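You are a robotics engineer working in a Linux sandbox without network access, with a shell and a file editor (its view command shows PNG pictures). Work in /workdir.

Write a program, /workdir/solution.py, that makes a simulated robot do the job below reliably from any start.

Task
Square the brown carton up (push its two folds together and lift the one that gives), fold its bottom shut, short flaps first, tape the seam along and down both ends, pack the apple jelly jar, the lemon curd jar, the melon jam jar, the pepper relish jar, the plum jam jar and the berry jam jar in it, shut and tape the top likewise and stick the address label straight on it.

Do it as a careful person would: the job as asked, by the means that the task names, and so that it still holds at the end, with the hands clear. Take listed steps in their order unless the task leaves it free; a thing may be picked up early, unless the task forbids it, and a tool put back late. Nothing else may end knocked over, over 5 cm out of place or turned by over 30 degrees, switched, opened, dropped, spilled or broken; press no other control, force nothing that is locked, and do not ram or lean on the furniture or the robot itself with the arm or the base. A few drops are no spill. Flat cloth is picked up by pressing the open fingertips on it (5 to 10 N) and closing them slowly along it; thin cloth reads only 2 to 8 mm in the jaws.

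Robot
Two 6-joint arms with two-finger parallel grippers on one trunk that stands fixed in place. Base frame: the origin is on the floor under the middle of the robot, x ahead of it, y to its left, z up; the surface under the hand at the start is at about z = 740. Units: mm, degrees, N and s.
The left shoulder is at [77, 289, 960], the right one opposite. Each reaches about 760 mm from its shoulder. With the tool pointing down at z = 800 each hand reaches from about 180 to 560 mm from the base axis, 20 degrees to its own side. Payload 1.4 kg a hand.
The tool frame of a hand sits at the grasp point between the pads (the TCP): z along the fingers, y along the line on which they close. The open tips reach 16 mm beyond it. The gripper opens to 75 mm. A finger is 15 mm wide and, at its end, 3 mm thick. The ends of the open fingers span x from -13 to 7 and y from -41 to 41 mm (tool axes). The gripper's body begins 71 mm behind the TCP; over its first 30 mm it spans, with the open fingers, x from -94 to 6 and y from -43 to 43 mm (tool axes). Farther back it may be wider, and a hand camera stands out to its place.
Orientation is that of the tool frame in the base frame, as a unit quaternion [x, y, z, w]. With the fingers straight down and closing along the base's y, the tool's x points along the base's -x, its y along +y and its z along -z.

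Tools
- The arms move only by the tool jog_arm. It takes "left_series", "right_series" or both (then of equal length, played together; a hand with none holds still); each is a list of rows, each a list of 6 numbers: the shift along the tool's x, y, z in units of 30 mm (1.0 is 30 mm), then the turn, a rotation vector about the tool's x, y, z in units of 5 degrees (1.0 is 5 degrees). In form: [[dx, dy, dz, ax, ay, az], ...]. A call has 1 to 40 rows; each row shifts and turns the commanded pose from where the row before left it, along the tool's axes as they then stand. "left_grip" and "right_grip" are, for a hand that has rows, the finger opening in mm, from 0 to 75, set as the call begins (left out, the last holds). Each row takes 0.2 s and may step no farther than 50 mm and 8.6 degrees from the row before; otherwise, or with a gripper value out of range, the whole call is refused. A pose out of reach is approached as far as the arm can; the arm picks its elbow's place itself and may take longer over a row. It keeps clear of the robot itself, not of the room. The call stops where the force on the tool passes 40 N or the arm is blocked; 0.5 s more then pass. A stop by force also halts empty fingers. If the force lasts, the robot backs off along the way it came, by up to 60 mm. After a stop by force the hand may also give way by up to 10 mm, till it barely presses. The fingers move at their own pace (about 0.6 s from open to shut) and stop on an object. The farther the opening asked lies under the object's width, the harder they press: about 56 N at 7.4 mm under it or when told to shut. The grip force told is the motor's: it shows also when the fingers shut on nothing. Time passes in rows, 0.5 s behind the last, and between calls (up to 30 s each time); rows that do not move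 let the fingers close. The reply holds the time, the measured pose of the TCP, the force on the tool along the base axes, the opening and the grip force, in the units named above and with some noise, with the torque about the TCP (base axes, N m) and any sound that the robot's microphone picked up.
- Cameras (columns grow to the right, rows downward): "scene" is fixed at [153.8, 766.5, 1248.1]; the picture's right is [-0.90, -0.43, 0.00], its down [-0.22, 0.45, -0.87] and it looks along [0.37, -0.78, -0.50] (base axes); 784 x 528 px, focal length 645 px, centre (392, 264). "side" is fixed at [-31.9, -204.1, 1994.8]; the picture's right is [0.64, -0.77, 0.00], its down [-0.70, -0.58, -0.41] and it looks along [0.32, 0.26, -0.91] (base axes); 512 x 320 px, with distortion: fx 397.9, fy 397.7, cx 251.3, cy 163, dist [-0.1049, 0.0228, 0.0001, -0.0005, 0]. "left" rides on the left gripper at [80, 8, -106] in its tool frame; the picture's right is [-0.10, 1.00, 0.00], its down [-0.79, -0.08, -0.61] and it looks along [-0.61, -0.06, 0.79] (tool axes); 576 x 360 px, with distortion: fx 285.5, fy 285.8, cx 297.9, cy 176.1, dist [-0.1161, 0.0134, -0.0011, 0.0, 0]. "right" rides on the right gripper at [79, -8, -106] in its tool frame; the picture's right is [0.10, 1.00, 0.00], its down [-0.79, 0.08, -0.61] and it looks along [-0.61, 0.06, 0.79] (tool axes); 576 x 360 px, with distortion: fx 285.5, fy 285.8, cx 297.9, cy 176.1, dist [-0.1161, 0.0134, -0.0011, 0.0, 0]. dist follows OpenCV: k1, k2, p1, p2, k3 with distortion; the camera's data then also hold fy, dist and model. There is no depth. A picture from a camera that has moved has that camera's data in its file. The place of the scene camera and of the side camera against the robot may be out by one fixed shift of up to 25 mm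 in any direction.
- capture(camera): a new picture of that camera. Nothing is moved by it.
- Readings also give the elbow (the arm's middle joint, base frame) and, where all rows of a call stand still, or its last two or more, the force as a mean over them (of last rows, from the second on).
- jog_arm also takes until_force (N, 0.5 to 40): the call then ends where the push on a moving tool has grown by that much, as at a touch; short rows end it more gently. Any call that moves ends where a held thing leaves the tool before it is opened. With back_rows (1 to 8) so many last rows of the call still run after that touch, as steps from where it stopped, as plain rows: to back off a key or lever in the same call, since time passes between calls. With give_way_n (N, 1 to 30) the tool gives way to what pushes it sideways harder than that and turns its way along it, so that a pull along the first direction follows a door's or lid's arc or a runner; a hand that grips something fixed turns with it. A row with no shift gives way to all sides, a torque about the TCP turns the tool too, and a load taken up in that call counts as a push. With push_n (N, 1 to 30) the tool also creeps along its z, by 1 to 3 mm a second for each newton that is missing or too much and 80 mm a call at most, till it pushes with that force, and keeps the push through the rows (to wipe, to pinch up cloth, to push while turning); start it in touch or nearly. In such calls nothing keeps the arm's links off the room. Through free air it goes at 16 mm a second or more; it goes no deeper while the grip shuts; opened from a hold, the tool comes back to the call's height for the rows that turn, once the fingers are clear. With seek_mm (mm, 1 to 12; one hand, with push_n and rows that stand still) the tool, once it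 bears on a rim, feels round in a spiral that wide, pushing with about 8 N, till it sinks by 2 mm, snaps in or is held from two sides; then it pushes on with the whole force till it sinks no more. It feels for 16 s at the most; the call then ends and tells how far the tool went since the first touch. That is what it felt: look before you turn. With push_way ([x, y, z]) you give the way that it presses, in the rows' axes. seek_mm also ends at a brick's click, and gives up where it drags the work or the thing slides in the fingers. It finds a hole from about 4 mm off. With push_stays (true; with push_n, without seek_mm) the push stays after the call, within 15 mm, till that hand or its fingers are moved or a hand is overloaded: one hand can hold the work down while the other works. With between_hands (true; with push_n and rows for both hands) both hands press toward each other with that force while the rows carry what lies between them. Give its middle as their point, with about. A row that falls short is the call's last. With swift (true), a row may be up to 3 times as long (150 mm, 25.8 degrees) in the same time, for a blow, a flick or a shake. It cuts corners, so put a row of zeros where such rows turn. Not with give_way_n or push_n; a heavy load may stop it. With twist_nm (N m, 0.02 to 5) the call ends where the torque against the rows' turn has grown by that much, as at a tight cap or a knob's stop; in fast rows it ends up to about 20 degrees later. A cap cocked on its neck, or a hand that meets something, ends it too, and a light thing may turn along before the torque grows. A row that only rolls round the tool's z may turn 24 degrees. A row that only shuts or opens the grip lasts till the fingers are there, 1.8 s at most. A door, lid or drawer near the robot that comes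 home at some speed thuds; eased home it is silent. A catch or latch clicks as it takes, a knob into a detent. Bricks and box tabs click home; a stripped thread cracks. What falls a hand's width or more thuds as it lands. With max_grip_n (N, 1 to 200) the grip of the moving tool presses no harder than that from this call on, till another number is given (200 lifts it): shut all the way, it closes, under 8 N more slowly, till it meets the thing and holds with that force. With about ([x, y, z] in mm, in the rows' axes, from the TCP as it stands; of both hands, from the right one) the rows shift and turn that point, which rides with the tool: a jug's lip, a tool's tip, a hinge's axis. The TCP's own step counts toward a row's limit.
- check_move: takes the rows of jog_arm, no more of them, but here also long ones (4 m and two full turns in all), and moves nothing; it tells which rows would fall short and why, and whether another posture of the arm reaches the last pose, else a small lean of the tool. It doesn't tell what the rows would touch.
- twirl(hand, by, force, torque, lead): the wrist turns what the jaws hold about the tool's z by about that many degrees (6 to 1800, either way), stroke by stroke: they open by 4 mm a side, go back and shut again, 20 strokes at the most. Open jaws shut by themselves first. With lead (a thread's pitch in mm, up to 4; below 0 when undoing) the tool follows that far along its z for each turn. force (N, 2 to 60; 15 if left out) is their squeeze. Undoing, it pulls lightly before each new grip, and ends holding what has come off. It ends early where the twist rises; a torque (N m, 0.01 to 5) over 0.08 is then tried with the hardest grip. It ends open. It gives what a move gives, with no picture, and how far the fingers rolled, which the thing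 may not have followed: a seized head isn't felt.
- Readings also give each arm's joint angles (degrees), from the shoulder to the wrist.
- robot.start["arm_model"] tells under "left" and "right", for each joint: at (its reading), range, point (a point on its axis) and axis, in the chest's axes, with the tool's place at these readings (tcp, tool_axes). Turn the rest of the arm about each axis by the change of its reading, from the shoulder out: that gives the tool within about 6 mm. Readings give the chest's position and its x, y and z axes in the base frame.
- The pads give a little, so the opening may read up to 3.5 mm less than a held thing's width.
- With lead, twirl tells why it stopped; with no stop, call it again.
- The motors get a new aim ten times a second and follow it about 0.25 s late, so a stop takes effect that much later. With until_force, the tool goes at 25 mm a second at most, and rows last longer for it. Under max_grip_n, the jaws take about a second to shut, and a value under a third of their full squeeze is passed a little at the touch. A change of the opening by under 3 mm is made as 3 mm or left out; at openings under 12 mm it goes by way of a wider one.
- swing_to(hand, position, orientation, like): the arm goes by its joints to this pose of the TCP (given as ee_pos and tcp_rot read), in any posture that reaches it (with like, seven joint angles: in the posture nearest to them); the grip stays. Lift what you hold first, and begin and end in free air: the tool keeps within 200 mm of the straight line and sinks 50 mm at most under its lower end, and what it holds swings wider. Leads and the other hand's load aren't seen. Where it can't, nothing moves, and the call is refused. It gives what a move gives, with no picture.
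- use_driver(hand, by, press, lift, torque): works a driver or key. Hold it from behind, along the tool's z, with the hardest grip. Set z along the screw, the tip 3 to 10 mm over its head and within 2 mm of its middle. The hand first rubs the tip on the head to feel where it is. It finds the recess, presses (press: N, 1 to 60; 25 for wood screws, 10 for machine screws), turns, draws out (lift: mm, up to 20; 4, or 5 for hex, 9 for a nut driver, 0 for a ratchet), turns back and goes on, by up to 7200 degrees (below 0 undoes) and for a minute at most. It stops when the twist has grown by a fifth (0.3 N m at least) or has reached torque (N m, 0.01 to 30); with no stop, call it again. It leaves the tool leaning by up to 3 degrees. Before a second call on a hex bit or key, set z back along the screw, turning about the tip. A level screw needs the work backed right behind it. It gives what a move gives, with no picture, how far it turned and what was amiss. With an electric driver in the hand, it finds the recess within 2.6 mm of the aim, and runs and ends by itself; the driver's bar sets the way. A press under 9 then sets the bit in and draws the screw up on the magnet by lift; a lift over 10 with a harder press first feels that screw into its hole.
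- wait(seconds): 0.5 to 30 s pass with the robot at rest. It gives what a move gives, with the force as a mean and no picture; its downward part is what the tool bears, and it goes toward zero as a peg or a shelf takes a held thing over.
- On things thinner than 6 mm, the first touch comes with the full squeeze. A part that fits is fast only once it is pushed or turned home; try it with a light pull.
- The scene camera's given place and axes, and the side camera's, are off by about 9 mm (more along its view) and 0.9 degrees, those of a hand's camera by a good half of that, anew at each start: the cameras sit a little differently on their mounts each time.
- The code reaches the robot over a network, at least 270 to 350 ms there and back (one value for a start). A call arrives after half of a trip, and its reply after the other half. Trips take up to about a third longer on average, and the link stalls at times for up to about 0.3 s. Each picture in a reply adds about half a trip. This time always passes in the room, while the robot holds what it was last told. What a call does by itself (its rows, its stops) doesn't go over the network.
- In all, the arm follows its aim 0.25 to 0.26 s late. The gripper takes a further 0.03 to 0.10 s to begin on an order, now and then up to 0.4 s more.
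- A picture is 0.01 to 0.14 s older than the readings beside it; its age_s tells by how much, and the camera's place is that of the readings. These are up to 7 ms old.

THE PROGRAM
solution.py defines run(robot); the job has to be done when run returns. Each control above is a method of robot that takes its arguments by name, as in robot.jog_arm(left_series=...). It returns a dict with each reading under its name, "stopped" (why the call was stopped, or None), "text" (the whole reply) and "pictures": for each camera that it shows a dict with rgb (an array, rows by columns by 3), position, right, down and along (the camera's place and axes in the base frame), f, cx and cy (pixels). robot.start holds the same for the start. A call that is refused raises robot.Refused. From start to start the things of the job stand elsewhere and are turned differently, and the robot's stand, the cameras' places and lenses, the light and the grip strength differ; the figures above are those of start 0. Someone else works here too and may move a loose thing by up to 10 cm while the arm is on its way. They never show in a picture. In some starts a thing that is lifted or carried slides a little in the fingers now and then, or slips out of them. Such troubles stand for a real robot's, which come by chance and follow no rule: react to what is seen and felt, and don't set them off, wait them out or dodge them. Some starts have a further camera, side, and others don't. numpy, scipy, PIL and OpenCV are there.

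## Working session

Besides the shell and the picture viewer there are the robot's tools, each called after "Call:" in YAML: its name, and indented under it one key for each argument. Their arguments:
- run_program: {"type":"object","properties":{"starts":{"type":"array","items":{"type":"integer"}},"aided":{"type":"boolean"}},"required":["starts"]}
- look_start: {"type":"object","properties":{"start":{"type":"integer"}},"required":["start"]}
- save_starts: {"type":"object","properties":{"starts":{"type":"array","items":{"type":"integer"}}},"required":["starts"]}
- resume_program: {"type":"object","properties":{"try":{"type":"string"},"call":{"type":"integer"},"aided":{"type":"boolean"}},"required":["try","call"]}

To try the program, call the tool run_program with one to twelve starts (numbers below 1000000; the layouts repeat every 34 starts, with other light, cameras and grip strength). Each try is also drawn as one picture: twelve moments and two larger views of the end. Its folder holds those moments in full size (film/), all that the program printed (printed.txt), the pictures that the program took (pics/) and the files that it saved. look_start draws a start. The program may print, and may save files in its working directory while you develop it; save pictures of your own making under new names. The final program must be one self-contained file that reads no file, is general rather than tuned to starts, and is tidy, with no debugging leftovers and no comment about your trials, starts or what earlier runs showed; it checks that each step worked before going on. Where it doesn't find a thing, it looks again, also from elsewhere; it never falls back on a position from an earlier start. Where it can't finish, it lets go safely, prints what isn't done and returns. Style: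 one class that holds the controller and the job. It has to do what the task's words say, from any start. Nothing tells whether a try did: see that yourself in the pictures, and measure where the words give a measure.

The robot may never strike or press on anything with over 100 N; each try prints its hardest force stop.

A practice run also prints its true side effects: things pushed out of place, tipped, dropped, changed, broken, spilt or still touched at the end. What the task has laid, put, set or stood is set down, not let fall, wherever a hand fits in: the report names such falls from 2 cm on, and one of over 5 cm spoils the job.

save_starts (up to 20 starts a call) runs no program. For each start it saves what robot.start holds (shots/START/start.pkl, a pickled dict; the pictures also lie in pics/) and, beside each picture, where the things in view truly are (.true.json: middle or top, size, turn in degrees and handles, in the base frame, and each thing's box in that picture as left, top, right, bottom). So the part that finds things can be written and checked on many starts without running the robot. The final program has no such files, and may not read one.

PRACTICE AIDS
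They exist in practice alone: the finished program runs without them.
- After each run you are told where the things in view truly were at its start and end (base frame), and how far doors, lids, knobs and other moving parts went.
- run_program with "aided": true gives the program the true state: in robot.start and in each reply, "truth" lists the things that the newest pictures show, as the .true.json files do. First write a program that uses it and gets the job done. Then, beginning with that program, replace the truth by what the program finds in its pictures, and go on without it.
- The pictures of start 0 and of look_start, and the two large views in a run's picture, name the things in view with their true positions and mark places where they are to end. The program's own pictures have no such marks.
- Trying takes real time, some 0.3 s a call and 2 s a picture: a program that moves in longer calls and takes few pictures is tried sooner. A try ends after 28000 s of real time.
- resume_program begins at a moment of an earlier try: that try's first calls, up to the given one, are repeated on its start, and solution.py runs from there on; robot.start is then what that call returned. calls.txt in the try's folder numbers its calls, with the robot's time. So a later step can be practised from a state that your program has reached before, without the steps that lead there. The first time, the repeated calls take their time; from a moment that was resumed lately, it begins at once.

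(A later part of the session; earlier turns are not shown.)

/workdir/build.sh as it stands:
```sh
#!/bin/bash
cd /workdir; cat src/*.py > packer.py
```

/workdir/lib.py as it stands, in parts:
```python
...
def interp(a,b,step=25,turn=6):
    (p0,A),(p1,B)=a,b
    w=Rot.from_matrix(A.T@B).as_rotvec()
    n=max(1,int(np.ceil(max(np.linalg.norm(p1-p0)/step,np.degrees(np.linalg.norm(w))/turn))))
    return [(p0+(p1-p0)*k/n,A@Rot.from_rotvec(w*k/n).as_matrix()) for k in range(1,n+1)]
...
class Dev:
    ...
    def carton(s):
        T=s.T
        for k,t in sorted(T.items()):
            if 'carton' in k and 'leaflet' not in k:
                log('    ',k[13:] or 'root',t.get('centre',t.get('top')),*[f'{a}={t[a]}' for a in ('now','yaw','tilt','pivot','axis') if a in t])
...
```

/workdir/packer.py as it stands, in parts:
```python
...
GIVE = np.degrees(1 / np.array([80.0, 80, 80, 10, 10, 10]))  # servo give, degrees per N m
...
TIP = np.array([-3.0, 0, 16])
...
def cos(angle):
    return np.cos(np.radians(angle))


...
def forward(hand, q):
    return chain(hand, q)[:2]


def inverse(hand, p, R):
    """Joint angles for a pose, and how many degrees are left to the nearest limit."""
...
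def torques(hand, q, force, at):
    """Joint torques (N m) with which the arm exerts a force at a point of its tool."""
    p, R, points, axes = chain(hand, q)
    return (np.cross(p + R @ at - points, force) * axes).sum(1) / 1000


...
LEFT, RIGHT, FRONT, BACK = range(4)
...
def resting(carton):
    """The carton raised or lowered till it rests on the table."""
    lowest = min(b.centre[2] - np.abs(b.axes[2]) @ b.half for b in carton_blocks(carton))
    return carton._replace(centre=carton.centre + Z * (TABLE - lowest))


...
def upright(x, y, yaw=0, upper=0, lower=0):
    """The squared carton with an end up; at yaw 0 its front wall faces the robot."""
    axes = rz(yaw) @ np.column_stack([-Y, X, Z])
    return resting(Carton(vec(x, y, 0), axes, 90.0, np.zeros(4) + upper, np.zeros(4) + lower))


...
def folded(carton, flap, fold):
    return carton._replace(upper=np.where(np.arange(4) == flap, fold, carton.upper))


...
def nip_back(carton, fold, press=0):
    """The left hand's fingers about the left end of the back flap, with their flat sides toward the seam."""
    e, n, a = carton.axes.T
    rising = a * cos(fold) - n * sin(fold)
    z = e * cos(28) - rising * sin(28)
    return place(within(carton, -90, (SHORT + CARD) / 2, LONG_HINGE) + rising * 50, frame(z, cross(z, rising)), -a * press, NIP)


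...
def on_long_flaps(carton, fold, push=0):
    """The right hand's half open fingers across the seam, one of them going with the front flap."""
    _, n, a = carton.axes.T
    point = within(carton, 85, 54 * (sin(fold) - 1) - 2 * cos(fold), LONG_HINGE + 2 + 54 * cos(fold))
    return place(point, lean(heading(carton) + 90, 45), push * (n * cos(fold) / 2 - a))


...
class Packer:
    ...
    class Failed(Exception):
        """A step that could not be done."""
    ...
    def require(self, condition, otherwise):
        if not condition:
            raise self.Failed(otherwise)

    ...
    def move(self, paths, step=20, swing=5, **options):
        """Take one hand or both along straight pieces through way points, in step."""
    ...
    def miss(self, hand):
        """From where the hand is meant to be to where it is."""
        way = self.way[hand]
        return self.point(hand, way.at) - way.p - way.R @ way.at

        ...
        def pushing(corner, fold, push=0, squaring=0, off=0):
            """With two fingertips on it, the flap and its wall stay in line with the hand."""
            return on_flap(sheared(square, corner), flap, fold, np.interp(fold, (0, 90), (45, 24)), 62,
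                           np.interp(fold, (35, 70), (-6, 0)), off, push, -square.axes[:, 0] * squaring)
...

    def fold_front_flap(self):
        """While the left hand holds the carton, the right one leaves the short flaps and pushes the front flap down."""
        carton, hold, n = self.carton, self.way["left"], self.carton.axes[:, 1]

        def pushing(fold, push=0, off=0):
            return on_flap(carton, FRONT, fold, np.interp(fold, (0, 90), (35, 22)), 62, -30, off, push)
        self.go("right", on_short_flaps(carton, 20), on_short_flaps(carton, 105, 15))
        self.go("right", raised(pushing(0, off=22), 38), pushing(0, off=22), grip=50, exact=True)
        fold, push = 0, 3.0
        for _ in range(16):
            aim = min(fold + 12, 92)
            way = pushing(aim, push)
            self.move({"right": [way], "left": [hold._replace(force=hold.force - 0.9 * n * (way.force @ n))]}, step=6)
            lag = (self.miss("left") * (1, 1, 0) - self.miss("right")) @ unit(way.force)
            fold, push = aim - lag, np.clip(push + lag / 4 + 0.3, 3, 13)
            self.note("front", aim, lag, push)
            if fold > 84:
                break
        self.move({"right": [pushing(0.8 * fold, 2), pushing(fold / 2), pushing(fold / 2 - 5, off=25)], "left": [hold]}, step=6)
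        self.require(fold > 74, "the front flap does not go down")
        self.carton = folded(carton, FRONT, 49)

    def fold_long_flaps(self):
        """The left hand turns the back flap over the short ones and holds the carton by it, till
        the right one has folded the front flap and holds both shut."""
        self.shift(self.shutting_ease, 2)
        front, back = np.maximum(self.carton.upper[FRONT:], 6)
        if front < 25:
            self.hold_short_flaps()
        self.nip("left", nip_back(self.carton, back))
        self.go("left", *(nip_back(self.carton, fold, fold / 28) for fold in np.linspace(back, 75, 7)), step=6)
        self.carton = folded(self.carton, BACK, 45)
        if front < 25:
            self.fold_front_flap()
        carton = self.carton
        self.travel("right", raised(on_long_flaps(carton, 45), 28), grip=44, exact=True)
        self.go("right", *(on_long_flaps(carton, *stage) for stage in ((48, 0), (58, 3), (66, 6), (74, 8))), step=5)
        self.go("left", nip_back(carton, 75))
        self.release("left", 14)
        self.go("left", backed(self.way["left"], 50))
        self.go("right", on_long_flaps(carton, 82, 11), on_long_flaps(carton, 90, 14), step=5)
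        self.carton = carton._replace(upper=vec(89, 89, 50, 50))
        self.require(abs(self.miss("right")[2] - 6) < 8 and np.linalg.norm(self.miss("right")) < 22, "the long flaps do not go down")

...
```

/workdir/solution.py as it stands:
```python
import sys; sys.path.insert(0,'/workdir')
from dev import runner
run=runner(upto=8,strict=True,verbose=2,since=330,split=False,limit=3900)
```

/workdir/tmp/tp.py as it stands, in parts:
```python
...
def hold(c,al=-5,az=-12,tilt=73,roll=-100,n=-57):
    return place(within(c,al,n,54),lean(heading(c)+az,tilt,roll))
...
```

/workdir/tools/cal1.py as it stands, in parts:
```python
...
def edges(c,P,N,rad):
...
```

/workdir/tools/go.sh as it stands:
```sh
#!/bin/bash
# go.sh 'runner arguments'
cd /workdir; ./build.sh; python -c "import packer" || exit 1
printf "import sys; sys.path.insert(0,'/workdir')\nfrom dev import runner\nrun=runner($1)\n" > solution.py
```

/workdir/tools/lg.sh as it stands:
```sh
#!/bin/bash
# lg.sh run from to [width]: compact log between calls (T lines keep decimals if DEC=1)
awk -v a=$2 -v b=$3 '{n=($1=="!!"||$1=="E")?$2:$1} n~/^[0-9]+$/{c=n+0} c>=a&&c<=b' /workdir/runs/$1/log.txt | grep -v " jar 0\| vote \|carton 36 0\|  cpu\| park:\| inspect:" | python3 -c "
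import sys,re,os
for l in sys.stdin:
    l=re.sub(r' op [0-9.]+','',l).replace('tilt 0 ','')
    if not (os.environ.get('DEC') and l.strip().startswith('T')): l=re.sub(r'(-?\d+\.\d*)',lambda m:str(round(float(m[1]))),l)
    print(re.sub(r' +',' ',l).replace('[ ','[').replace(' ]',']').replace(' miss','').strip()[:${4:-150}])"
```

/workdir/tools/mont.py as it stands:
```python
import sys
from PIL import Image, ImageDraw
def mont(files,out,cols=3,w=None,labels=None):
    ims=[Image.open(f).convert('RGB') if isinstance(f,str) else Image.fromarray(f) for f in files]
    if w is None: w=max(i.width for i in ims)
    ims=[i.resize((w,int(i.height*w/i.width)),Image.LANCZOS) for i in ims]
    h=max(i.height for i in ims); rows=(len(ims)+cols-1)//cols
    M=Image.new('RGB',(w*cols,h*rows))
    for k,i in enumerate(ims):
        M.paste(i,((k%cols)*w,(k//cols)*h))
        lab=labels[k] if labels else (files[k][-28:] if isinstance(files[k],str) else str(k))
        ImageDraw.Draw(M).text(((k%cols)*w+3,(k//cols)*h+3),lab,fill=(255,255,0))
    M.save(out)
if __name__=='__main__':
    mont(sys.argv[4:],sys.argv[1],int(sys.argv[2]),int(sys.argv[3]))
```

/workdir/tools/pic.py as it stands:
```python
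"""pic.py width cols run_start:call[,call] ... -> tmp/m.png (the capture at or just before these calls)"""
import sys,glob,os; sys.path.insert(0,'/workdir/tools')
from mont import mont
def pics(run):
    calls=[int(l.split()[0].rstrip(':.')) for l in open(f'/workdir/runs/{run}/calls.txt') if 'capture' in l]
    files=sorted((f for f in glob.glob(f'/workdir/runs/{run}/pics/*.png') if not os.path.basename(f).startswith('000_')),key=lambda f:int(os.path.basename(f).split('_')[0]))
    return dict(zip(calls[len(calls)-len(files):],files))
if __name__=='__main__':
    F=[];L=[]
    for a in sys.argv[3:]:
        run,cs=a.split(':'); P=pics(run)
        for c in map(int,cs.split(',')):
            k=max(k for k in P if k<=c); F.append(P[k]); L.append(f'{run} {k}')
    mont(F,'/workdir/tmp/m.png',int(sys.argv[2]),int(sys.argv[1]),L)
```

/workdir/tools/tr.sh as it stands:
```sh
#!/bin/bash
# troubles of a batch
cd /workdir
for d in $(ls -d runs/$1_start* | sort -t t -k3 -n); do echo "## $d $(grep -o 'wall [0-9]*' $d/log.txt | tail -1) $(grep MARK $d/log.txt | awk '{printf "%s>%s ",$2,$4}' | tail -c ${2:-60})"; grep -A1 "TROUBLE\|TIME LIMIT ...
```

Call:
resume_program:
  try: "114_start2"
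  call: 303
  aided: true

```text
start 2: the program ran to its end; ended at 901 s after 56 calls; force stops 0; side effects: parcel is still touched; parcel right is still touched; parcel front bottom is still touched; picture: runs/117_start2/film.png
truly, at the start (base frame, mm): brown carton middle [463.0, 284.0, 742.0], turned -61.0 degrees; apple jelly jar middle [290.0, -42.0, 761.0], turned -61.0 degrees; brown carton inside top [424.0, 263.0, 818.0], turned -61.0 degrees; lemon curd jar middle [301.0, -149.0, 761.0], turned 42.0 degrees; melon jam jar middle [472.0, -33.0, 761.0], turned -143.0 degrees; pepper relish jar middle [400.0, -125.0, 761.0], turned -93.0 degrees; plum jam jar middle [585.0, 1.0, 761.0], turned -170.0 degrees; berry jam jar middle [480.0, -126.0, 761.0], turned 70.0 degrees; address label middle [600.0, -117.0, 815.0], turned -86.0 degrees; brown carton left bottom flap middle [374.0, 270.0, 748.0], turned to 0.0 degrees (shut 90.0, open 0.0); brown carton front bottom flap middle [386.0, 241.0, 742.0], turned to 0.0 degrees (shut 90.0, open 0.0); brown carton back bottom flap middle [458.0, 110.0, 751.0], turned to 0.0 degrees (shut 90.0, open 0.0); brown carton right bottom flap middle [476.0, 85.0, 744.0], turned to -0.0 degrees (shut 90.0, open 0.0); brown carton left wall middle [449.0, 310.0, 748.0], turned to 2.0 degrees (shut 90.0, open 0.0); brown carton back wall middle [536.0, 153.0, 751.0], turned to 178.0 degrees (shut 90.0, open 0.0); brown carton left top flap middle [523.0, 351.0, 748.0], turned to 0.0 degrees (shut 90.0, open 0.0)
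truly, at the end (base frame, mm): brown carton middle [339.0, -43.0, 866.0], turned -75.0 degrees; apple jelly jar middle [365.0, -488.0, 761.0], turned 19.0 degrees; brown carton inside top [413.0, -24.0, 910.0], turned -75.0 degrees; lemon curd jar middle [450.0, -407.0, 761.0], turned -49.0 degrees; melon jam jar middle [280.0, -488.0, 761.0], turned -143.0 degrees; pepper relish jar middle [282.0, -574.0, 761.0], turned -113.0 degrees; plum jam jar middle [280.0, -401.0, 761.0], turned -103.0 degrees; address label middle [600.0, -117.0, 815.0], turned -86.0 degrees; brown carton left bottom flap middle [395.0, 40.0, 915.0], turned to 87.0 degrees (shut 90.0, open 0.0); brown carton right bottom flap middle [433.0, -92.0, 914.0], turned to 88.4 degrees (shut 90.0, open 0.0); brown carton left wall middle [387.0, 77.0, 866.0], turned to 87.8 degrees (shut 90.0, open 0.0); brown carton right wall middle [441.0, -130.0, 866.0], turned to 87.8 degrees (shut 90.0, open 0.0); brown carton front bottom flap middle [348.0, -41.0, 954.0], turned to 13.8 degrees (shut 90.0, open 0.0); brown carton back bottom flap middle [463.0, -16.0, 944.0], turned to 44.1 degrees (shut 90.0, open 0.0); brown carton right top flap middle [441.0, -129.0, 781.0], turned to 1.1 degrees (shut 90.0, open 0.0); brown carton left top flap middle [387.0, 77.0, 781.0], turned to 0.0 degrees (shut 90.0, open 0.0)
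truly, parts that move: brown carton left bottom flap turns from 90 (shut) to 0 (open) degrees: 0 at the start, 0 to 113.4 on the way, 87 at the end; brown carton front bottom flap turns from 90 (shut) to 0 (open) degrees: 0 at the start, -0.6 to 30.7 on the way, 13.8 at the end; brown carton back bottom flap turns from 90 (shut) to 0 (open) degrees: 0 at the start, -0.1 to 76.2 on the way, 44.1 at the end; brown carton right bottom flap turns from 90 (shut) to 0 (open) degrees: -0 at the start, -0 to 98.8 on the way, 88.4 at the end; brown carton left wall turns from 90 (shut) to 0 (open) degrees: 2 at the start, 2 to 87.8 on the way, 87.8 at the end; brown carton back wall turns from 90 (shut) to 0 (open) degrees: 178 at the start, 92.6 to 178 on the way, 92.6 at the end; brown carton left top flap turns from 90 (shut) to 0 (open) degrees: 0 at the start, 0 to 0 on the way, 0 at the end; brown carton right wall turns from 90 (shut) to 0 (open) degrees: 87.4 at the start, 87.4 to 87.8 on the way, 87.8 at the end
```

```bash
cd /workdir; DEC=1 tools/lg.sh 117_start2 330 400 170 | sed 's/lt=[-0-9.]* //; s/fold_front_flap//'
```

```text
330 :1855 r [319 -21 963] [-15 -7 -10] l [412 42 932] [2 0 2]
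T [391.4 -44. 865.9] yaw 2.0 corner 87.4 bb=75.9 fb=14.2 lb=88.2 rb=89.8
331 front 37 8 10
332 :1855 r [319 -22 956] [-19 -8 -15] l [412 42 932] [3 0 2]
T [392.1 -44. 865.9] yaw 2.0 corner 87.4 bb=76.0 fb=16.4 lb=88.2 rb=89.3
333 front 41 7 12
334 :1855 r [319 -24 949] [-24 -10 -19] l [413 42 933] [4 0 2]
T [393. -43.7 865.7] yaw 2.4 corner 87.4 bb=76.0 fb=18.6 lb=88.2 rb=89.3
335 front 46 6 13
336 :1855 r [319 -24 943] [-29 -10 -20] l [414 42 932] [4 0 2]
T [394.2 -43.7 865.8] yaw 2.6 corner 87.4 bb=76.1 fb=21.2 lb=88.2 rb=89.3
337 front 52 4 13
338 :1855 r [320 -24 937] [-34 -10 -19] l [415 43 932] [5 1 1]
T [396.1 -43.2 865.7] yaw 3.0 corner 87.4 bb=76.1 fb=24.0 lb=88.2 rb=89.3
339 front 60 3 13
340 :1855 r [320 -22 930] [-39 -8 -18] l [417 44 932] [7 2 1]
T [399.1 -42.7 865.8] yaw 3.7 corner 87.4 bb=76.2 fb=27.6 lb=88.2 rb=89.3
341 front 70 0 13
342 :1855 r [322 -21 925] [-42 -7 -11] l [419 45 931] [9 3 0]
T [402.7 -41.4 865.6] yaw 4.3 corner 87.4 bb=76.2 fb=30.7 lb=88.3 rb=89.3
343 front 82 -3 12
344 :1861 r [314 -18 983] [-1 -4 -5] l [418 44 932] [8 2 1]
T [401.9 -41.6 865.8] yaw 4.0 corner 87.4 bb=76.1 fb=14.1 lb=88.2 rb=89.3
346 fold_long_flaps:1878 r [366 -134 987] [1 -1 1]
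T [401.3 -42.2 865.9] yaw 3.9 corner 87.4 bb=76.1 fb=14.1 lb=88.2 rb=89.3
348 fold_long_flaps:1878 r [366 -133 987] [1 0 0]
T [401.3 -42.2 865.9] yaw 3.9 corner 87.4 bb=76.1 fb=14.1 lb=88.2 rb=89.3
350 fold_long_flaps:1879 r [358 -138 927] [-21 -5 -8]
T [404.1 -42.1 865.9] yaw 4.6 corner 87.4 bb=76.2 fb=14.2 lb=88.2 rb=89.3
352 fold_long_flaps:1880 l [420 45 931] [10 3 0]
T [404.2 -42.1 865.9] yaw 4.6 corner 87.4 bb=76.1 fb=14.2 lb=88.2 rb=89.3
354 release:1492 l [418 44 934] [8 2 3]
355 fold_long_flaps:1882 l [387 85 938] [0 -1 1]
356 fold_long_flaps:1883 r [387 -136 922] [5 -3 2]
T [414.5 -27.7 865.8] yaw 14.9 corner 87.8 bb=44.1 fb=13.8 lb=87.0 rb=88.4
T end [414.5 -27.7 865.8] yaw 14.9 corner 87.8 bb=44.1 fb=13.8 lb=87.0 rb=88.4
MARK 8 call 359 t 901
```

```bash
cd /workdir; python - <<'E'
import sys; sys.path.insert(0,'tools'); from sub import *
cut('70','        fold, push = 0, 3.0','        self.carton = folded(carton, FRONT, 49)','''        def push(*stages):
            ways = [pushing(*stage) for stage in stages]
            self.move({"right": ways, "left": [hold._replace(force=hold.force - 0.8 * n * (way.force @ n)) for way in ways]}, step=6)
            return self.miss("right") @ n > -17 and self.miss("right")[2] < 10
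        reached = push((0, 1), (8, 3), (18, 5), (30, 6), (42, 6.5)) and push((65, 8), (80, 8), (92, 9))
        push(*((70, 2), (45,), (40, 0, 25)) if reached else ((20, 0, 10), (10, 0, 25)))
        self.require(reached, "the front flap does not go down")
''')
sub('70','''for fold in np.linspace(back, 75, 7)), step=6)''','''for fold in np.linspace(back, 75, 7)), nip_back(self.carton, 85, 6), step=6)''')
E
tools/go.sh "upto=8,strict=True,verbose=2,since=320,split=2,limit=3900"
```

```text
(no output)
```

Call:
resume_program:
  try: "114_start2"
  call: 303
  aided: true

```text
start 2: the program ran to its end; ended at 936 s after 96 calls; force stops 0; side effects: parcel back bottom is still touched; parcel front bottom is still touched; picture: runs/118_start2/film.png
truly, at the start (base frame, mm): brown carton middle [463.0, 284.0, 742.0], turned -61.0 degrees; apple jelly jar middle [290.0, -42.0, 761.0], turned -61.0 degrees; brown carton inside top [424.0, 263.0, 818.0], turned -61.0 degrees; lemon curd jar middle [301.0, -149.0, 761.0], turned 42.0 degrees; melon jam jar middle [472.0, -33.0, 761.0], turned -143.0 degrees; pepper relish jar middle [400.0, -125.0, 761.0], turned -93.0 degrees; plum jam jar middle [585.0, 1.0, 761.0], turned -170.0 degrees; berry jam jar middle [480.0, -126.0, 761.0], turned 70.0 degrees; address label middle [600.0, -117.0, 815.0], turned -86.0 degrees; brown carton left bottom flap middle [374.0, 270.0, 748.0], turned to 0.0 degrees (shut 90.0, open 0.0); brown carton front bottom flap middle [386.0, 241.0, 742.0], turned to 0.0 degrees (shut 90.0, open 0.0); brown carton back bottom flap middle [458.0, 110.0, 751.0], turned to 0.0 degrees (shut 90.0, open 0.0); brown carton right bottom flap middle [476.0, 85.0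, 744.0], turned to -0.0 degrees (shut 90.0, open 0.0); brown carton left wall middle [449.0, 310.0, 748.0], turned to 2.0 degrees (shut 90.0, open 0.0); brown carton back wall middle [536.0, 153.0, 751.0], turned to 178.0 degrees (shut 90.0, open 0.0); brown carton left top flap middle [523.0, 351.0, 748.0], turned to 0.0 degrees (shut 90.0, open 0.0)
truly, at the end (base frame, mm): brown carton middle [307.0, -42.0, 866.0], turned -90.0 degrees; apple jelly jar middle [365.0, -488.0, 761.0], turned 19.0 degrees; brown carton inside top [384.0, -42.0, 911.0], turned -90.0 degrees; lemon curd jar middle [450.0, -407.0, 761.0], turned -49.0 degrees; melon jam jar middle [280.0, -488.0, 761.0], turned -143.0 degrees; pepper relish jar middle [282.0, -574.0, 761.0], turned -113.0 degrees; plum jam jar middle [280.0, -401.0, 761.0], turned -103.0 degrees; address label middle [600.0, -117.0, 815.0], turned -86.0 degrees; brown carton right bottom flap middle [386.0, -114.0, 913.0], turned to 90.0 degrees (shut 90.0, open 0.0); brown carton right wall middle [385.0, -152.0, 866.0], turned to 87.4 degrees (shut 90.0, open 0.0); brown carton left bottom flap middle [382.0, 24.0, 913.0], turned to 90.0 degrees (shut 90.0, open 0.0); brown carton left wall middle [384.0, 62.0, 866.0], turned to 87.4 degrees (shut 90.0, open 0.0); brown carton back bottom flap middle [423.0, -48.0, 920.0], turned to 85.0 degrees (shut 90.0, open 0.0); brown carton front bottom flap middle [346.0, -42.0, 917.0], turned to 90.3 degrees (shut 90.0, open 0.0); brown carton back wall middle [461.0, -48.0, 866.0], turned to 92.6 degrees (shut 90.0, open 0.0); brown carton right top flap middle [385.0, -151.0, 781.0], turned to 1.1 degrees (shut 90.0, open 0.0)
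truly, parts that move: brown carton left bottom flap turns from 90 (shut) to 0 (open) degrees: 0 at the start, 0 to 113.4 on the way, 90 at the end; brown carton front bottom flap turns from 90 (shut) to 0 (open) degrees: 0 at the start, -0.6 to 90.3 on the way, 90.3 at the end; brown carton back bottom flap turns from 90 (shut) to 0 (open) degrees: 0 at the start, 0 to 86.7 on the way, 85 at the end; brown carton right bottom flap turns from 90 (shut) to 0 (open) degrees: -0 at the start, -0 to 98.5 on the way, 90 at the end; brown carton left wall turns from 90 (shut) to 0 (open) degrees: 2 at the start, 2 to 87.5 on the way, 87.4 at the end; brown carton back wall turns from 90 (shut) to 0 (open) degrees: 178 at the start, 92.5 to 178 on the way, 92.6 at the end; brown carton left top flap turns from 90 (shut) to 0 (open) degrees: 0 at the start, 0 to 0 on the way, 0 at the end; brown carton right wall turns from 90 (shut) to 0 (open) degrees: 87.4 at the start, 87.4 to 87.5 on the way, 87.4 at the end
```

```bash
cd /workdir; DEC=1 tools/lg.sh 118_start2 336 400 170 | sed 's/lt=[-0-9.]* //; s/fold_front_flap//' | grep -v "^[0-9]* :18.. r \[2"
```

```text
336 fold_long_flaps:1868 l [423 42 961] [-3 0 5]
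T [380.5 -44.7 866.] yaw 0.2 corner 87.4 bb=38.6 fb=-0.5 lb=91.9 rb=98.2
338 fold_long_flaps:1868 l [415 41 953] [-4 -1 4]
T [381.1 -44.9 866.] yaw -0.3 corner 87.4 bb=51.4 fb=-0.5 lb=91.9 rb=98.3
340 fold_long_flaps:1868 l [410 41 943] [-3 -1 3]
T [381.2 -45.3 865.9] yaw -0.5 corner 87.4 bb=63.1 fb=-0.5 lb=91.9 rb=98.3
342 fold_long_flaps:1868 l [406 41 933] [-4 -1 2]
T [381.3 -45.3 865.9] yaw -0.6 corner 87.4 bb=74.4 fb=-0.5 lb=92.0 rb=98.4
344 fold_long_flaps:1868 l [404 41 925] [-4 -1 3]
T [381.4 -45.3 866.] yaw -0.6 corner 87.4 bb=82.8 fb=-0.5 lb=92.0 rb=98.5
346 :1849 r [358 -52 937] [2 -4 1]
T [381.2 -45.2 866.] yaw -0.5 corner 87.5 bb=82.7 fb=-0.5 lb=88.9 rb=89.5
348 :1849 r [356 -64 1023] [0 0 2]
T [381.2 -44.8 865.9] yaw -0.6 corner 87.5 bb=82.6 fb=-0.5 lb=88.9 rb=89.5
T [381.2 -44.8 865.9] yaw -0.6 corner 87.5 bb=82.6 fb=-0.5 lb=88.9 rb=89.5
T [381.2 -44.8 865.9] yaw -0.6 corner 87.5 bb=82.6 fb=-0.5 lb=88.9 rb=89.5
354 push:1853 r [299 -13 982] [3 2 2] l [405 41 925] [-4 -1 3]
T [381.2 -44.8 865.9] yaw -0.6 corner 87.5 bb=82.6 fb=0.8 lb=88.9 rb=89.5
356 push:1853 r [306 -16 983] [2 -1 2] l [404 41 926] [-4 -1 3]
T [381.5 -44.9 866.2] yaw -0.5 corner 87.5 bb=82.5 fb=6.8 lb=88.9 rb=89.5
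358 push:1853 r [314 -16 981] [-1 -1 2] l [406 41 926] [-3 -1 3]
T [383.4 -44.9 866.4] yaw 0.0 corner 87.5 bb=82.6 fb=13.0 lb=88.9 rb=89.5
360 push:1853 r [321 -18 974] [-7 -4 -2] l [406 42 926] [-2 0 4]
T [384.8 -45.1 866.7] yaw 0.6 corner 87.4 bb=82.6 fb=19.6 lb=88.9 rb=89.5
362 push:1853 r [334 -17 968] [-5 -3 -2] l [406 41 926] [-2 -1 4]
T [385. -45.1 866.6] yaw 0.7 corner 87.4 bb=82.6 fb=34.6 lb=88.9 rb=89.5
364 push:1853 r [354 -17 948] [-3 -3 -4] l [406 41 926] [-2 -1 3]
T [385. -45.1 866.6] yaw 0.7 corner 87.4 bb=82.6 fb=64.4 lb=89.0 rb=89.5
366 push:1853 r [359 -17 934] [-5 -3 -4] l [406 41 926] [-2 -1 3]
T [385. -45.2 866.7] yaw 0.6 corner 87.4 bb=82.6 fb=84.2 lb=89.6 rb=89.5
368 push:1853 r [360 -17 929] [-6 -3 4] l [406 41 925] [-2 -1 3]
T [385. -45.3 866.3] yaw 0.7 corner 87.4 bb=82.6 fb=90.3 lb=90.0 rb=90.0
370 push:1853 r [355 -18 943] [-4 -4 -5] l [407 41 926] [-2 -1 3]
T [385.2 -45.2 866.5] yaw 0.5 corner 87.5 bb=82.6 fb=70.0 lb=89.5 rb=89.5
372 push:1853 r [341 -16 966] [-1 -2 -2] l [406 41 926] [-2 -1 3]
T [385.2 -45.2 866.5] yaw 0.5 corner 87.5 bb=82.6 fb=49.0 lb=89.5 rb=89.5
374 push:1853 r [317 -18 984] [-1 -4 -3] l [406 41 926] [-2 -1 3]
T [385.2 -45.3 866.7] yaw 0.5 corner 87.5 bb=82.6 fb=49.0 lb=89.5 rb=89.5
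376 fold_long_flaps:1873 r [368 -133 986] [3 1 0]
T [385.1 -45.8 866.9] yaw 0.4 corner 87.5 bb=82.6 fb=49.0 lb=89.5 rb=89.5
378 fold_long_flaps:1873 r [362 -134 985] [-3 0 -1]
T [385.1 -45.8 866.9] yaw 0.4 corner 87.5 bb=82.6 fb=49.0 lb=89.5 rb=89.5
380 fold_long_flaps:1873 r [362 -133 988] [-3 0 2]
T [385.1 -45.8 866.9] yaw 0.4 corner 87.5 bb=82.6 fb=49.0 lb=89.5 rb=89.5
382 fold_long_flaps:1874 r [367 -132 960] [0 1 4]
T [385.1 -45.8 866.8] yaw 0.4 corner 87.5 bb=82.6 fb=50.2 lb=89.5 rb=89.5
384 fold_long_flaps:1874 r [370 -132 949] [-3 1 0]
T [385.3 -45.9 866.8] yaw 0.5 corner 87.5 bb=82.6 fb=64.0 lb=89.5 rb=89.5
386 fold_long_flaps:1874 r [373 -135 939] [-4 -2 -3]
T [385.3 -46.5 865.9] yaw 0.6 corner 87.5 bb=82.5 fb=76.3 lb=89.3 rb=89.5
388 fold_long_flaps:1874 r [374 -135 938] [-6 -2 3]
T [385.7 -46.3 865.9] yaw 0.7 corner 87.5 bb=82.6 fb=76.8 lb=89.4 rb=89.5
390 fold_long_flaps:1875 l [410 40 931] [0 -2 0]
T [387.6 -46.7 866.8] yaw 0.4 tilt 1 corner 87.5 bb=77.4 fb=82.6 lb=89.5 rb=89.4
392 release:1492 l [410 39 932] [1 -2 1]
393 fold_long_flaps:1877 l [385 84 934] [-2 -2 -3]
394 fold_long_flaps:1878 r [394 -133 931] [13 0 3]
T [385.5 -46.7 865.8] yaw 0.5 corner 87.4 bb=86.7 fb=90.3 lb=90.0 rb=90.0
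396 fold_long_flaps:1878 r [399 -131 931] [17 2 11]
T [385.5 -46.7 865.8] yaw 0.5 corner 87.4 bb=85.3 fb=90.3 lb=90.0 rb=90.0
T end [385.5 -46.7 865.7] yaw 0.5 corner 87.4 bb=85.1 fb=90.3 lb=90.0 rb=90.0
MARK 8 call 399 t 936
```

```bash
cd /workdir; cat > tmp/t2.py <<'E'
import sys; sys.path.insert(0,'/workdir')
from packer import *
np.set_printoptions(precision=2,suppress=True)
for c in (upright(381,-46),upright(410,-10),resting(upright(410,40,lower=90))):
    w=on_long_flaps(c,90); q,m=inverse('right',w.p,w.R)
    C=[]
    for F in np.eye(3):
        p,R=forward('right',q+GIVE*torques('right',q,F*.1,TIP)); C.append((p+R@TIP-w.p-w.R@TIP)*10)
    print(q,m); print(np.array(C)); 
    for s in (-25,25):
        p,R=forward('right',q+GIVE*(torques('right',q,-Z,TIP+Y*s)-torques('right',q,-Z,TIP))); print(' offset',s,(w.R@Y*s),p+R@TIP-w.p-w.R@TIP)
E
python tmp/t2.py
```

```text
[ 12.15  11.02 108.58  48.52  46.27 -73.07] 39.476732810183705
[[ 6.96 -0.16  1.5 ]
 [-0.16  3.85  1.88]
 [ 1.49  1.87  3.38]]
 offset -25 [25. -0. -0.] [-0.75 -0.06 -0.22]
 offset 25 [-25.   0.   0.] [0.75 0.06 0.23]
[ 16.71  17.77 100.31  45.88  47.37 -66.99] 38.273719744418884
[[ 7.   -0.19  1.64]
 [-0.19  4.17  2.02]
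 [ 1.62  2.02  3.92]]
 offset -25 [25. -0. -0.] [-0.74 -0.09 -0.25]
 offset 25 [-25.   0.   0.] [0.74 0.09 0.26]
[ 23.9   25.91 107.29  24.75  49.72 -57.93] 41.76362559857801
[[7.62 0.11 2.28]
 [0.11 4.44 2.5 ]
 [2.27 2.5  4.26]]
 offset -25 [25. -0. -0.] [-0.76 -0.14 -0.27]
 offset 25 [-25.   0.   0.] [0.76 0.14 0.28]
```

```bash
cd /workdir; python - <<'E'
import sys; sys.path.insert(0,'tools'); from sub import *
cut('70','        def push(*stages):','        self.carton = folded(carton, FRONT, 49)','''        def push(*stages, more=1.0):
            """Harder pushes come with a pull that squares the carton, which frees the short flaps' edges."""
            ways = [pushing(*stage) for stage in stages]
            ways = [way._replace(force=way.force * more + e * (more - 1) * 4) for way in ways]
            self.move({"right": ways, "left": [hold._replace(force=hold.force - 0.8 * way.force * (1, 1, 0)) for way in ways]}, step=6)
            return self.miss("right") @ n > -17 and self.miss("right")[2] < 10
        for more in (1, 1.4, 1.9):
            if push((0, 1), (8, 3), (18, 5.5), (30, 7), (42, 6.5), more=more) and push((65, 8), (80, 8), (92, 9)):
                break
            push((30, 0, 12), (5, 0, 15))
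        else:
            raise self.Failed("the front flap does not go down")
        push((70, 2), (45,), (40, 0, 25))
''')
sub('70','''carton, hold, n = self.carton, self.way["left"], self.carton.axes[:, 1]''','''carton, hold, (e, n, _) = self.carton, self.way["left"], self.carton.axes.T''',
'nip_back(self.carton, 85, 6)','nip_back(self.carton, 86, 7)','np.linalg.norm(self.miss("right")) < 22, "the long','np.linalg.norm(self.miss("right")) < 26, "the long')
sub('39','push * (n * cos(fold) / 2 - a))','push * (n * np.interp(fold, (48, 74, 82), (0.33, 0.14, -0.08)) - a))','+ rising * 50, frame','+ rising * 53, frame')
E
cat tools/off.py tmp/sv.py; tools/lg.sh 114_start17 0 80 | grep -v "tour\|travel" | head -20
```

```text
"""Offline views from the pictures of a run."""
import sys,json,pickle,glob,re; sys.path[:0]=['/workdir','/workdir/tools']
from packer import *
from pic import pics
from PIL import Image
np.set_printoptions(precision=1,suppress=True,linewidth=200)
class Off(Packer):
    def __init__(s,run,state='1'):
        s.__dict__.update(pickle.load(open(f'/workdir/runs/{run}/{state}.state','rb'))); s.run=run; s.P=pics(run); s.notes=[]
        s.sense={h:np.zeros(6) for h in HANDS}
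    def note(s,*w): s.notes.append(w)
    def picture(s,f):
        d=json.load(open(f[:-3]+'json')); d['rgb']=np.array(Image.open(f).convert('RGB')); return d
    def view(s,call,opening=68):
        f=s.P[call]; cam=f.split('_')[-1][:-4]
        for h in HANDS: s.reading[h+'_opening']=opening; s.way[h]=s.parking[h]
        return s.view_of(cam,s.picture(f))
def nums(t): return vec(*map(float,t.split()))
class Replay(Packer):
    "the survey on the recorded pictures of a run"
    def __init__(s,run,skip=0):
        n=int(run.split('start')[1]); st=pickle.load(open(f'/workdir/shots/{n%34}/start.pkl','rb'))
        st['pictures']={c:Off.picture(s,f'/workdir/runs/{run}/pics/000_{c}.png') for c in('left','right','scene')}
        s.queue=[f for c,f in sorted(pics(run).items()) if c>skip]; s.notes=[]; s.n=n; s.seen=[]
        super().__init__(type('R',(),dict(start=st)))
    def note(s,*w): s.notes.append(w)
    def travel(s,hand,way,**k): s.way[hand]=way
    def rest(s,hand): pass
    def viewpoints(s,hand,*a): return [(s.parking[hand],np.zeros(6))]
    def look(s,cam):
        k=next(k for k,f in enumerate(s.queue) if f.endswith(cam+'.png')); v=s.view_of(cam,Off.picture(s,s.queue.pop(k))); s.seen.append(v); return [v]
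import sys; sys.path.insert(0,'/workdir/tools')
from off import *
LAY=pickle.load(open('/workdir/tmp/layouts.pkl','rb'))
for run in sys.argv[1:]:
    r=Replay(run)
    try: r.survey()
    except (r.Failed,StopIteration) as e: print('FAILED',repr(e))
    print(run,len(r.seen),{k:r.places[k]-LAY[r.n%34][k] for k in ('plum jam','flat') if k in r.places},[tuple(round(float(x),2) if not isinstance(x,str) else x[:4] for x in w) for w in r.notes[-22:]])
== 0 find the things
61 TROUBLE find the things the flat carton's edges are not clear
at ['survey:1393', 'calibrate:1359', 'require:956']
T trouble [504 203 747] yaw 10 corner 2 bb=0 fb=0 ft=0 lb=0 lt=0
63 release:1483 l [365 352 1064] [0 -1 7]
64 withdraw:2082 l [354 351 1109] [1 0 -1]
65 release:1483 r [312 -346 973] [-7 0 -1]
66 withdraw:2082 r [338 -351 1027] [19 -5 -3]
== 0 find the things
```

```bash
cd /workdir; tools/go.sh "upto=8"; tools/tr.sh 114 | grep -A4 start17; cat src/36_vision.py | head -120; python tools/pic.py 380 4 114_start17:3,6,12,18,24,33,39,48 >/dev/null
```

```text
## runs/114_start17  
 61 find the things the flat cartons edges are not clear	 at [survey:1393, calibrate:1359, require:956]
 129 find the things the flat cartons edges are not clear	 at [survey:1393, calibrate:1359, require:956]
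 197 find the things the flat cartons edges are not clear	 at [survey:1393, calibrate:1359, require:956]
## runs/114_start18 wall 323 1>77 


# ---------------------------------------------------------------- pictures

# A picture freed of distortion, with its camera's pose, focal length and centre, the balls of the
# arms that may hide things in it, what the camera's pose is reckoned from, and its tones so far.
View = namedtuple("View", "camera rgb p R f centre arms state tones")


def white_balance(rgb):
    """Gains that make a picture's many greyish pixels grey."""
    colours = log_colours(rgb)[:, ::4, ::4].reshape(3, -1).T
    colours = colours[(colours.min(1) > 3.3) & (colours.max(1) < 5.4)]
    chroma, cast = colours - colours.mean(1, keepdims=True), np.zeros(3)
    for width in (0.15, 0.1, 0.08, 0.08):
        cast = np.average(chroma, axis=0, weights=np.exp(-((chroma - cast) ** 2).sum(1) / (2 * width ** 2)))
    return np.exp(-cast * (1, 0.4, 1))


def rectified(picture, gains):
    f, centre = float(picture["f"]), vec(picture["cx"], picture["cy"])
    rgb = np.clip(picture["rgb"] * gains, 0, 255).round().astype(np.uint8, order="C")
    if picture.get("dist") is not None:
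        lens, plain = (vec([f, 0, centre[0]], [0, fy, centre[1]], [0, 0, 1]) for fy in (picture.get("fy", f), f))
        maps = cv2.initUndistortRectifyMap(lens, vec(*picture["dist"]), None, plain, rgb.shape[1::-1], cv2.CV_32FC1)
        rgb = cv2.remap(rgb, *maps, cv2.INTER_CUBIC, borderMode=cv2.BORDER_REPLICATE)
    return rgb, f, centre


def camera_pose(picture):
    axes = np.column_stack([picture[name] for name in ("right", "down", "along")])
    return vec(*picture["position"]), Rotation.from_matrix(axes).as_matrix()


def project(view, points):
    local = ((points - view.p).reshape(-1, 3) @ view.R).reshape(np.shape(points))
    return local[..., :2] / np.maximum(local[..., 2:], 1.0) * view.f + view.centre


def sample(image, pixels):
    spots = np.clip(pixels, -9, 9999).reshape(-1, pixels.shape[-2], 2).astype(np.float32)
    values = cv2.remap(image, spots, None, cv2.INTER_LINEAR, borderMode=cv2.BORDER_REPLICATE)
    return values.reshape(pixels.shape[:-1] + image.shape[2:])


def visible(view, points):
    """Which points lie in the picture and are not hidden by an arm."""
    pixels = project(view, points)
    inside = ((pixels > 4) & (pixels < np.array(view.rgb.shape[1::-1]) - 5)).all(1)
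    rays, to = unit(points - view.p), view.arms[:, :3] - view.p
    depth = rays @ to.T
    hidden = ((to * to).sum(1) - depth ** 2 < view.arms[:, 3] ** 2) & (depth > 0)
    return inside & ~(hidden & (depth < np.linalg.norm(points - view.p, axis=1)[:, None])).any(1)


def ramp(value, low, high):
    return np.clip((value - low) / (high - low), 0, 1).astype(np.float32)


def log_colours(rgb):
    return np.moveaxis(np.log(cv2.GaussianBlur(rgb.astype(np.float32), (0, 0), 0.8) + 6), 2, 0)


# Tones tell for each pixel, from 0 to 1, how much it looks like the inside of an outline.

def card_tone(rgb):
    r, g, b = log_colours(rgb)
    return ramp(r - g + (g - b) / 2, 0.12, 0.32)


def lit_card_tone(rgb):
    return card_tone(rgb) * ramp(rgb[..., 0] - rgb[..., 2].astype(float), 20, 40)


def pale_tone(rgb):
    colours = log_colours(rgb) - vec(0.05, 0, -0.05)[:, None, None]
    return ramp(colours.max(0) - colours.min(0), 0.3, 0.1)


def white_tone(rgb):
    darkest = log_colours(rgb).min(0)
    return ramp(darkest - ndimage.maximum_filter(darkest, 31), -0.42, -0.22) * ramp(darkest, 4.2, 4.6)


def red_tone(rgb):
    r, g, b = log_colours(rgb)
    return ramp(r - g - np.maximum(g - b, 0), 0.08, 0.3)


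def green_tone(rgb):
    r, g, b = log_colours(rgb)
    return ramp(g - (2 * r + b) / 3, 0.04, 0.1)


def tone_at(view, tone, pixels):
    if tone not in view.tones:
        view.tones[tone] = np.uint8(tone(view.rgb) * 255)
    return sample(view.tones[tone], pixels) / np.float32(255)


def outline(shape, view):
    """The points of a shape that make its outline in a view, and their outward directions."""
    if not shape.blocks:
        index, outward = np.arange(len(shape.points)), np.cross(shape.along, Z)
        return index, outward
    index = np.tile(np.arange(len(shape.points)), 2)
    outward = np.cross(shape.along, unit(shape.points - view.p))
    outward = np.vstack([outward, -outward]) / (np.linalg.norm(outward, axis=1)[index, None] + 1e-6)
    for by, wanted in ((0.4, False), (-2.5, True), (3, False), (7, False)):
        keep = hits(view.p, shape.points[index] + by * outward, shape.blocks) == wanted
        index, outward = index[keep], outward[keep]
    return index, outward


def search(views, tone, shape, pivot, reach, step, turns=(0,)):
    """How well a shape's outline fits the pictures at each shift and turn about a pivot: the share
    of it that has the right tones on its two sides, and the x, y and turn for each of these."""
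    xs, ys = (np.arange(-r, r + step / 2, step) for r in np.broadcast_to(reach, 2))
    shifts = np.stack(np.meshgrid(xs, ys, [0], indexing="ij"), -1).reshape(-1, 1, 3)
    score, count = np.zeros((2, len(turns), len(shifts)))
```

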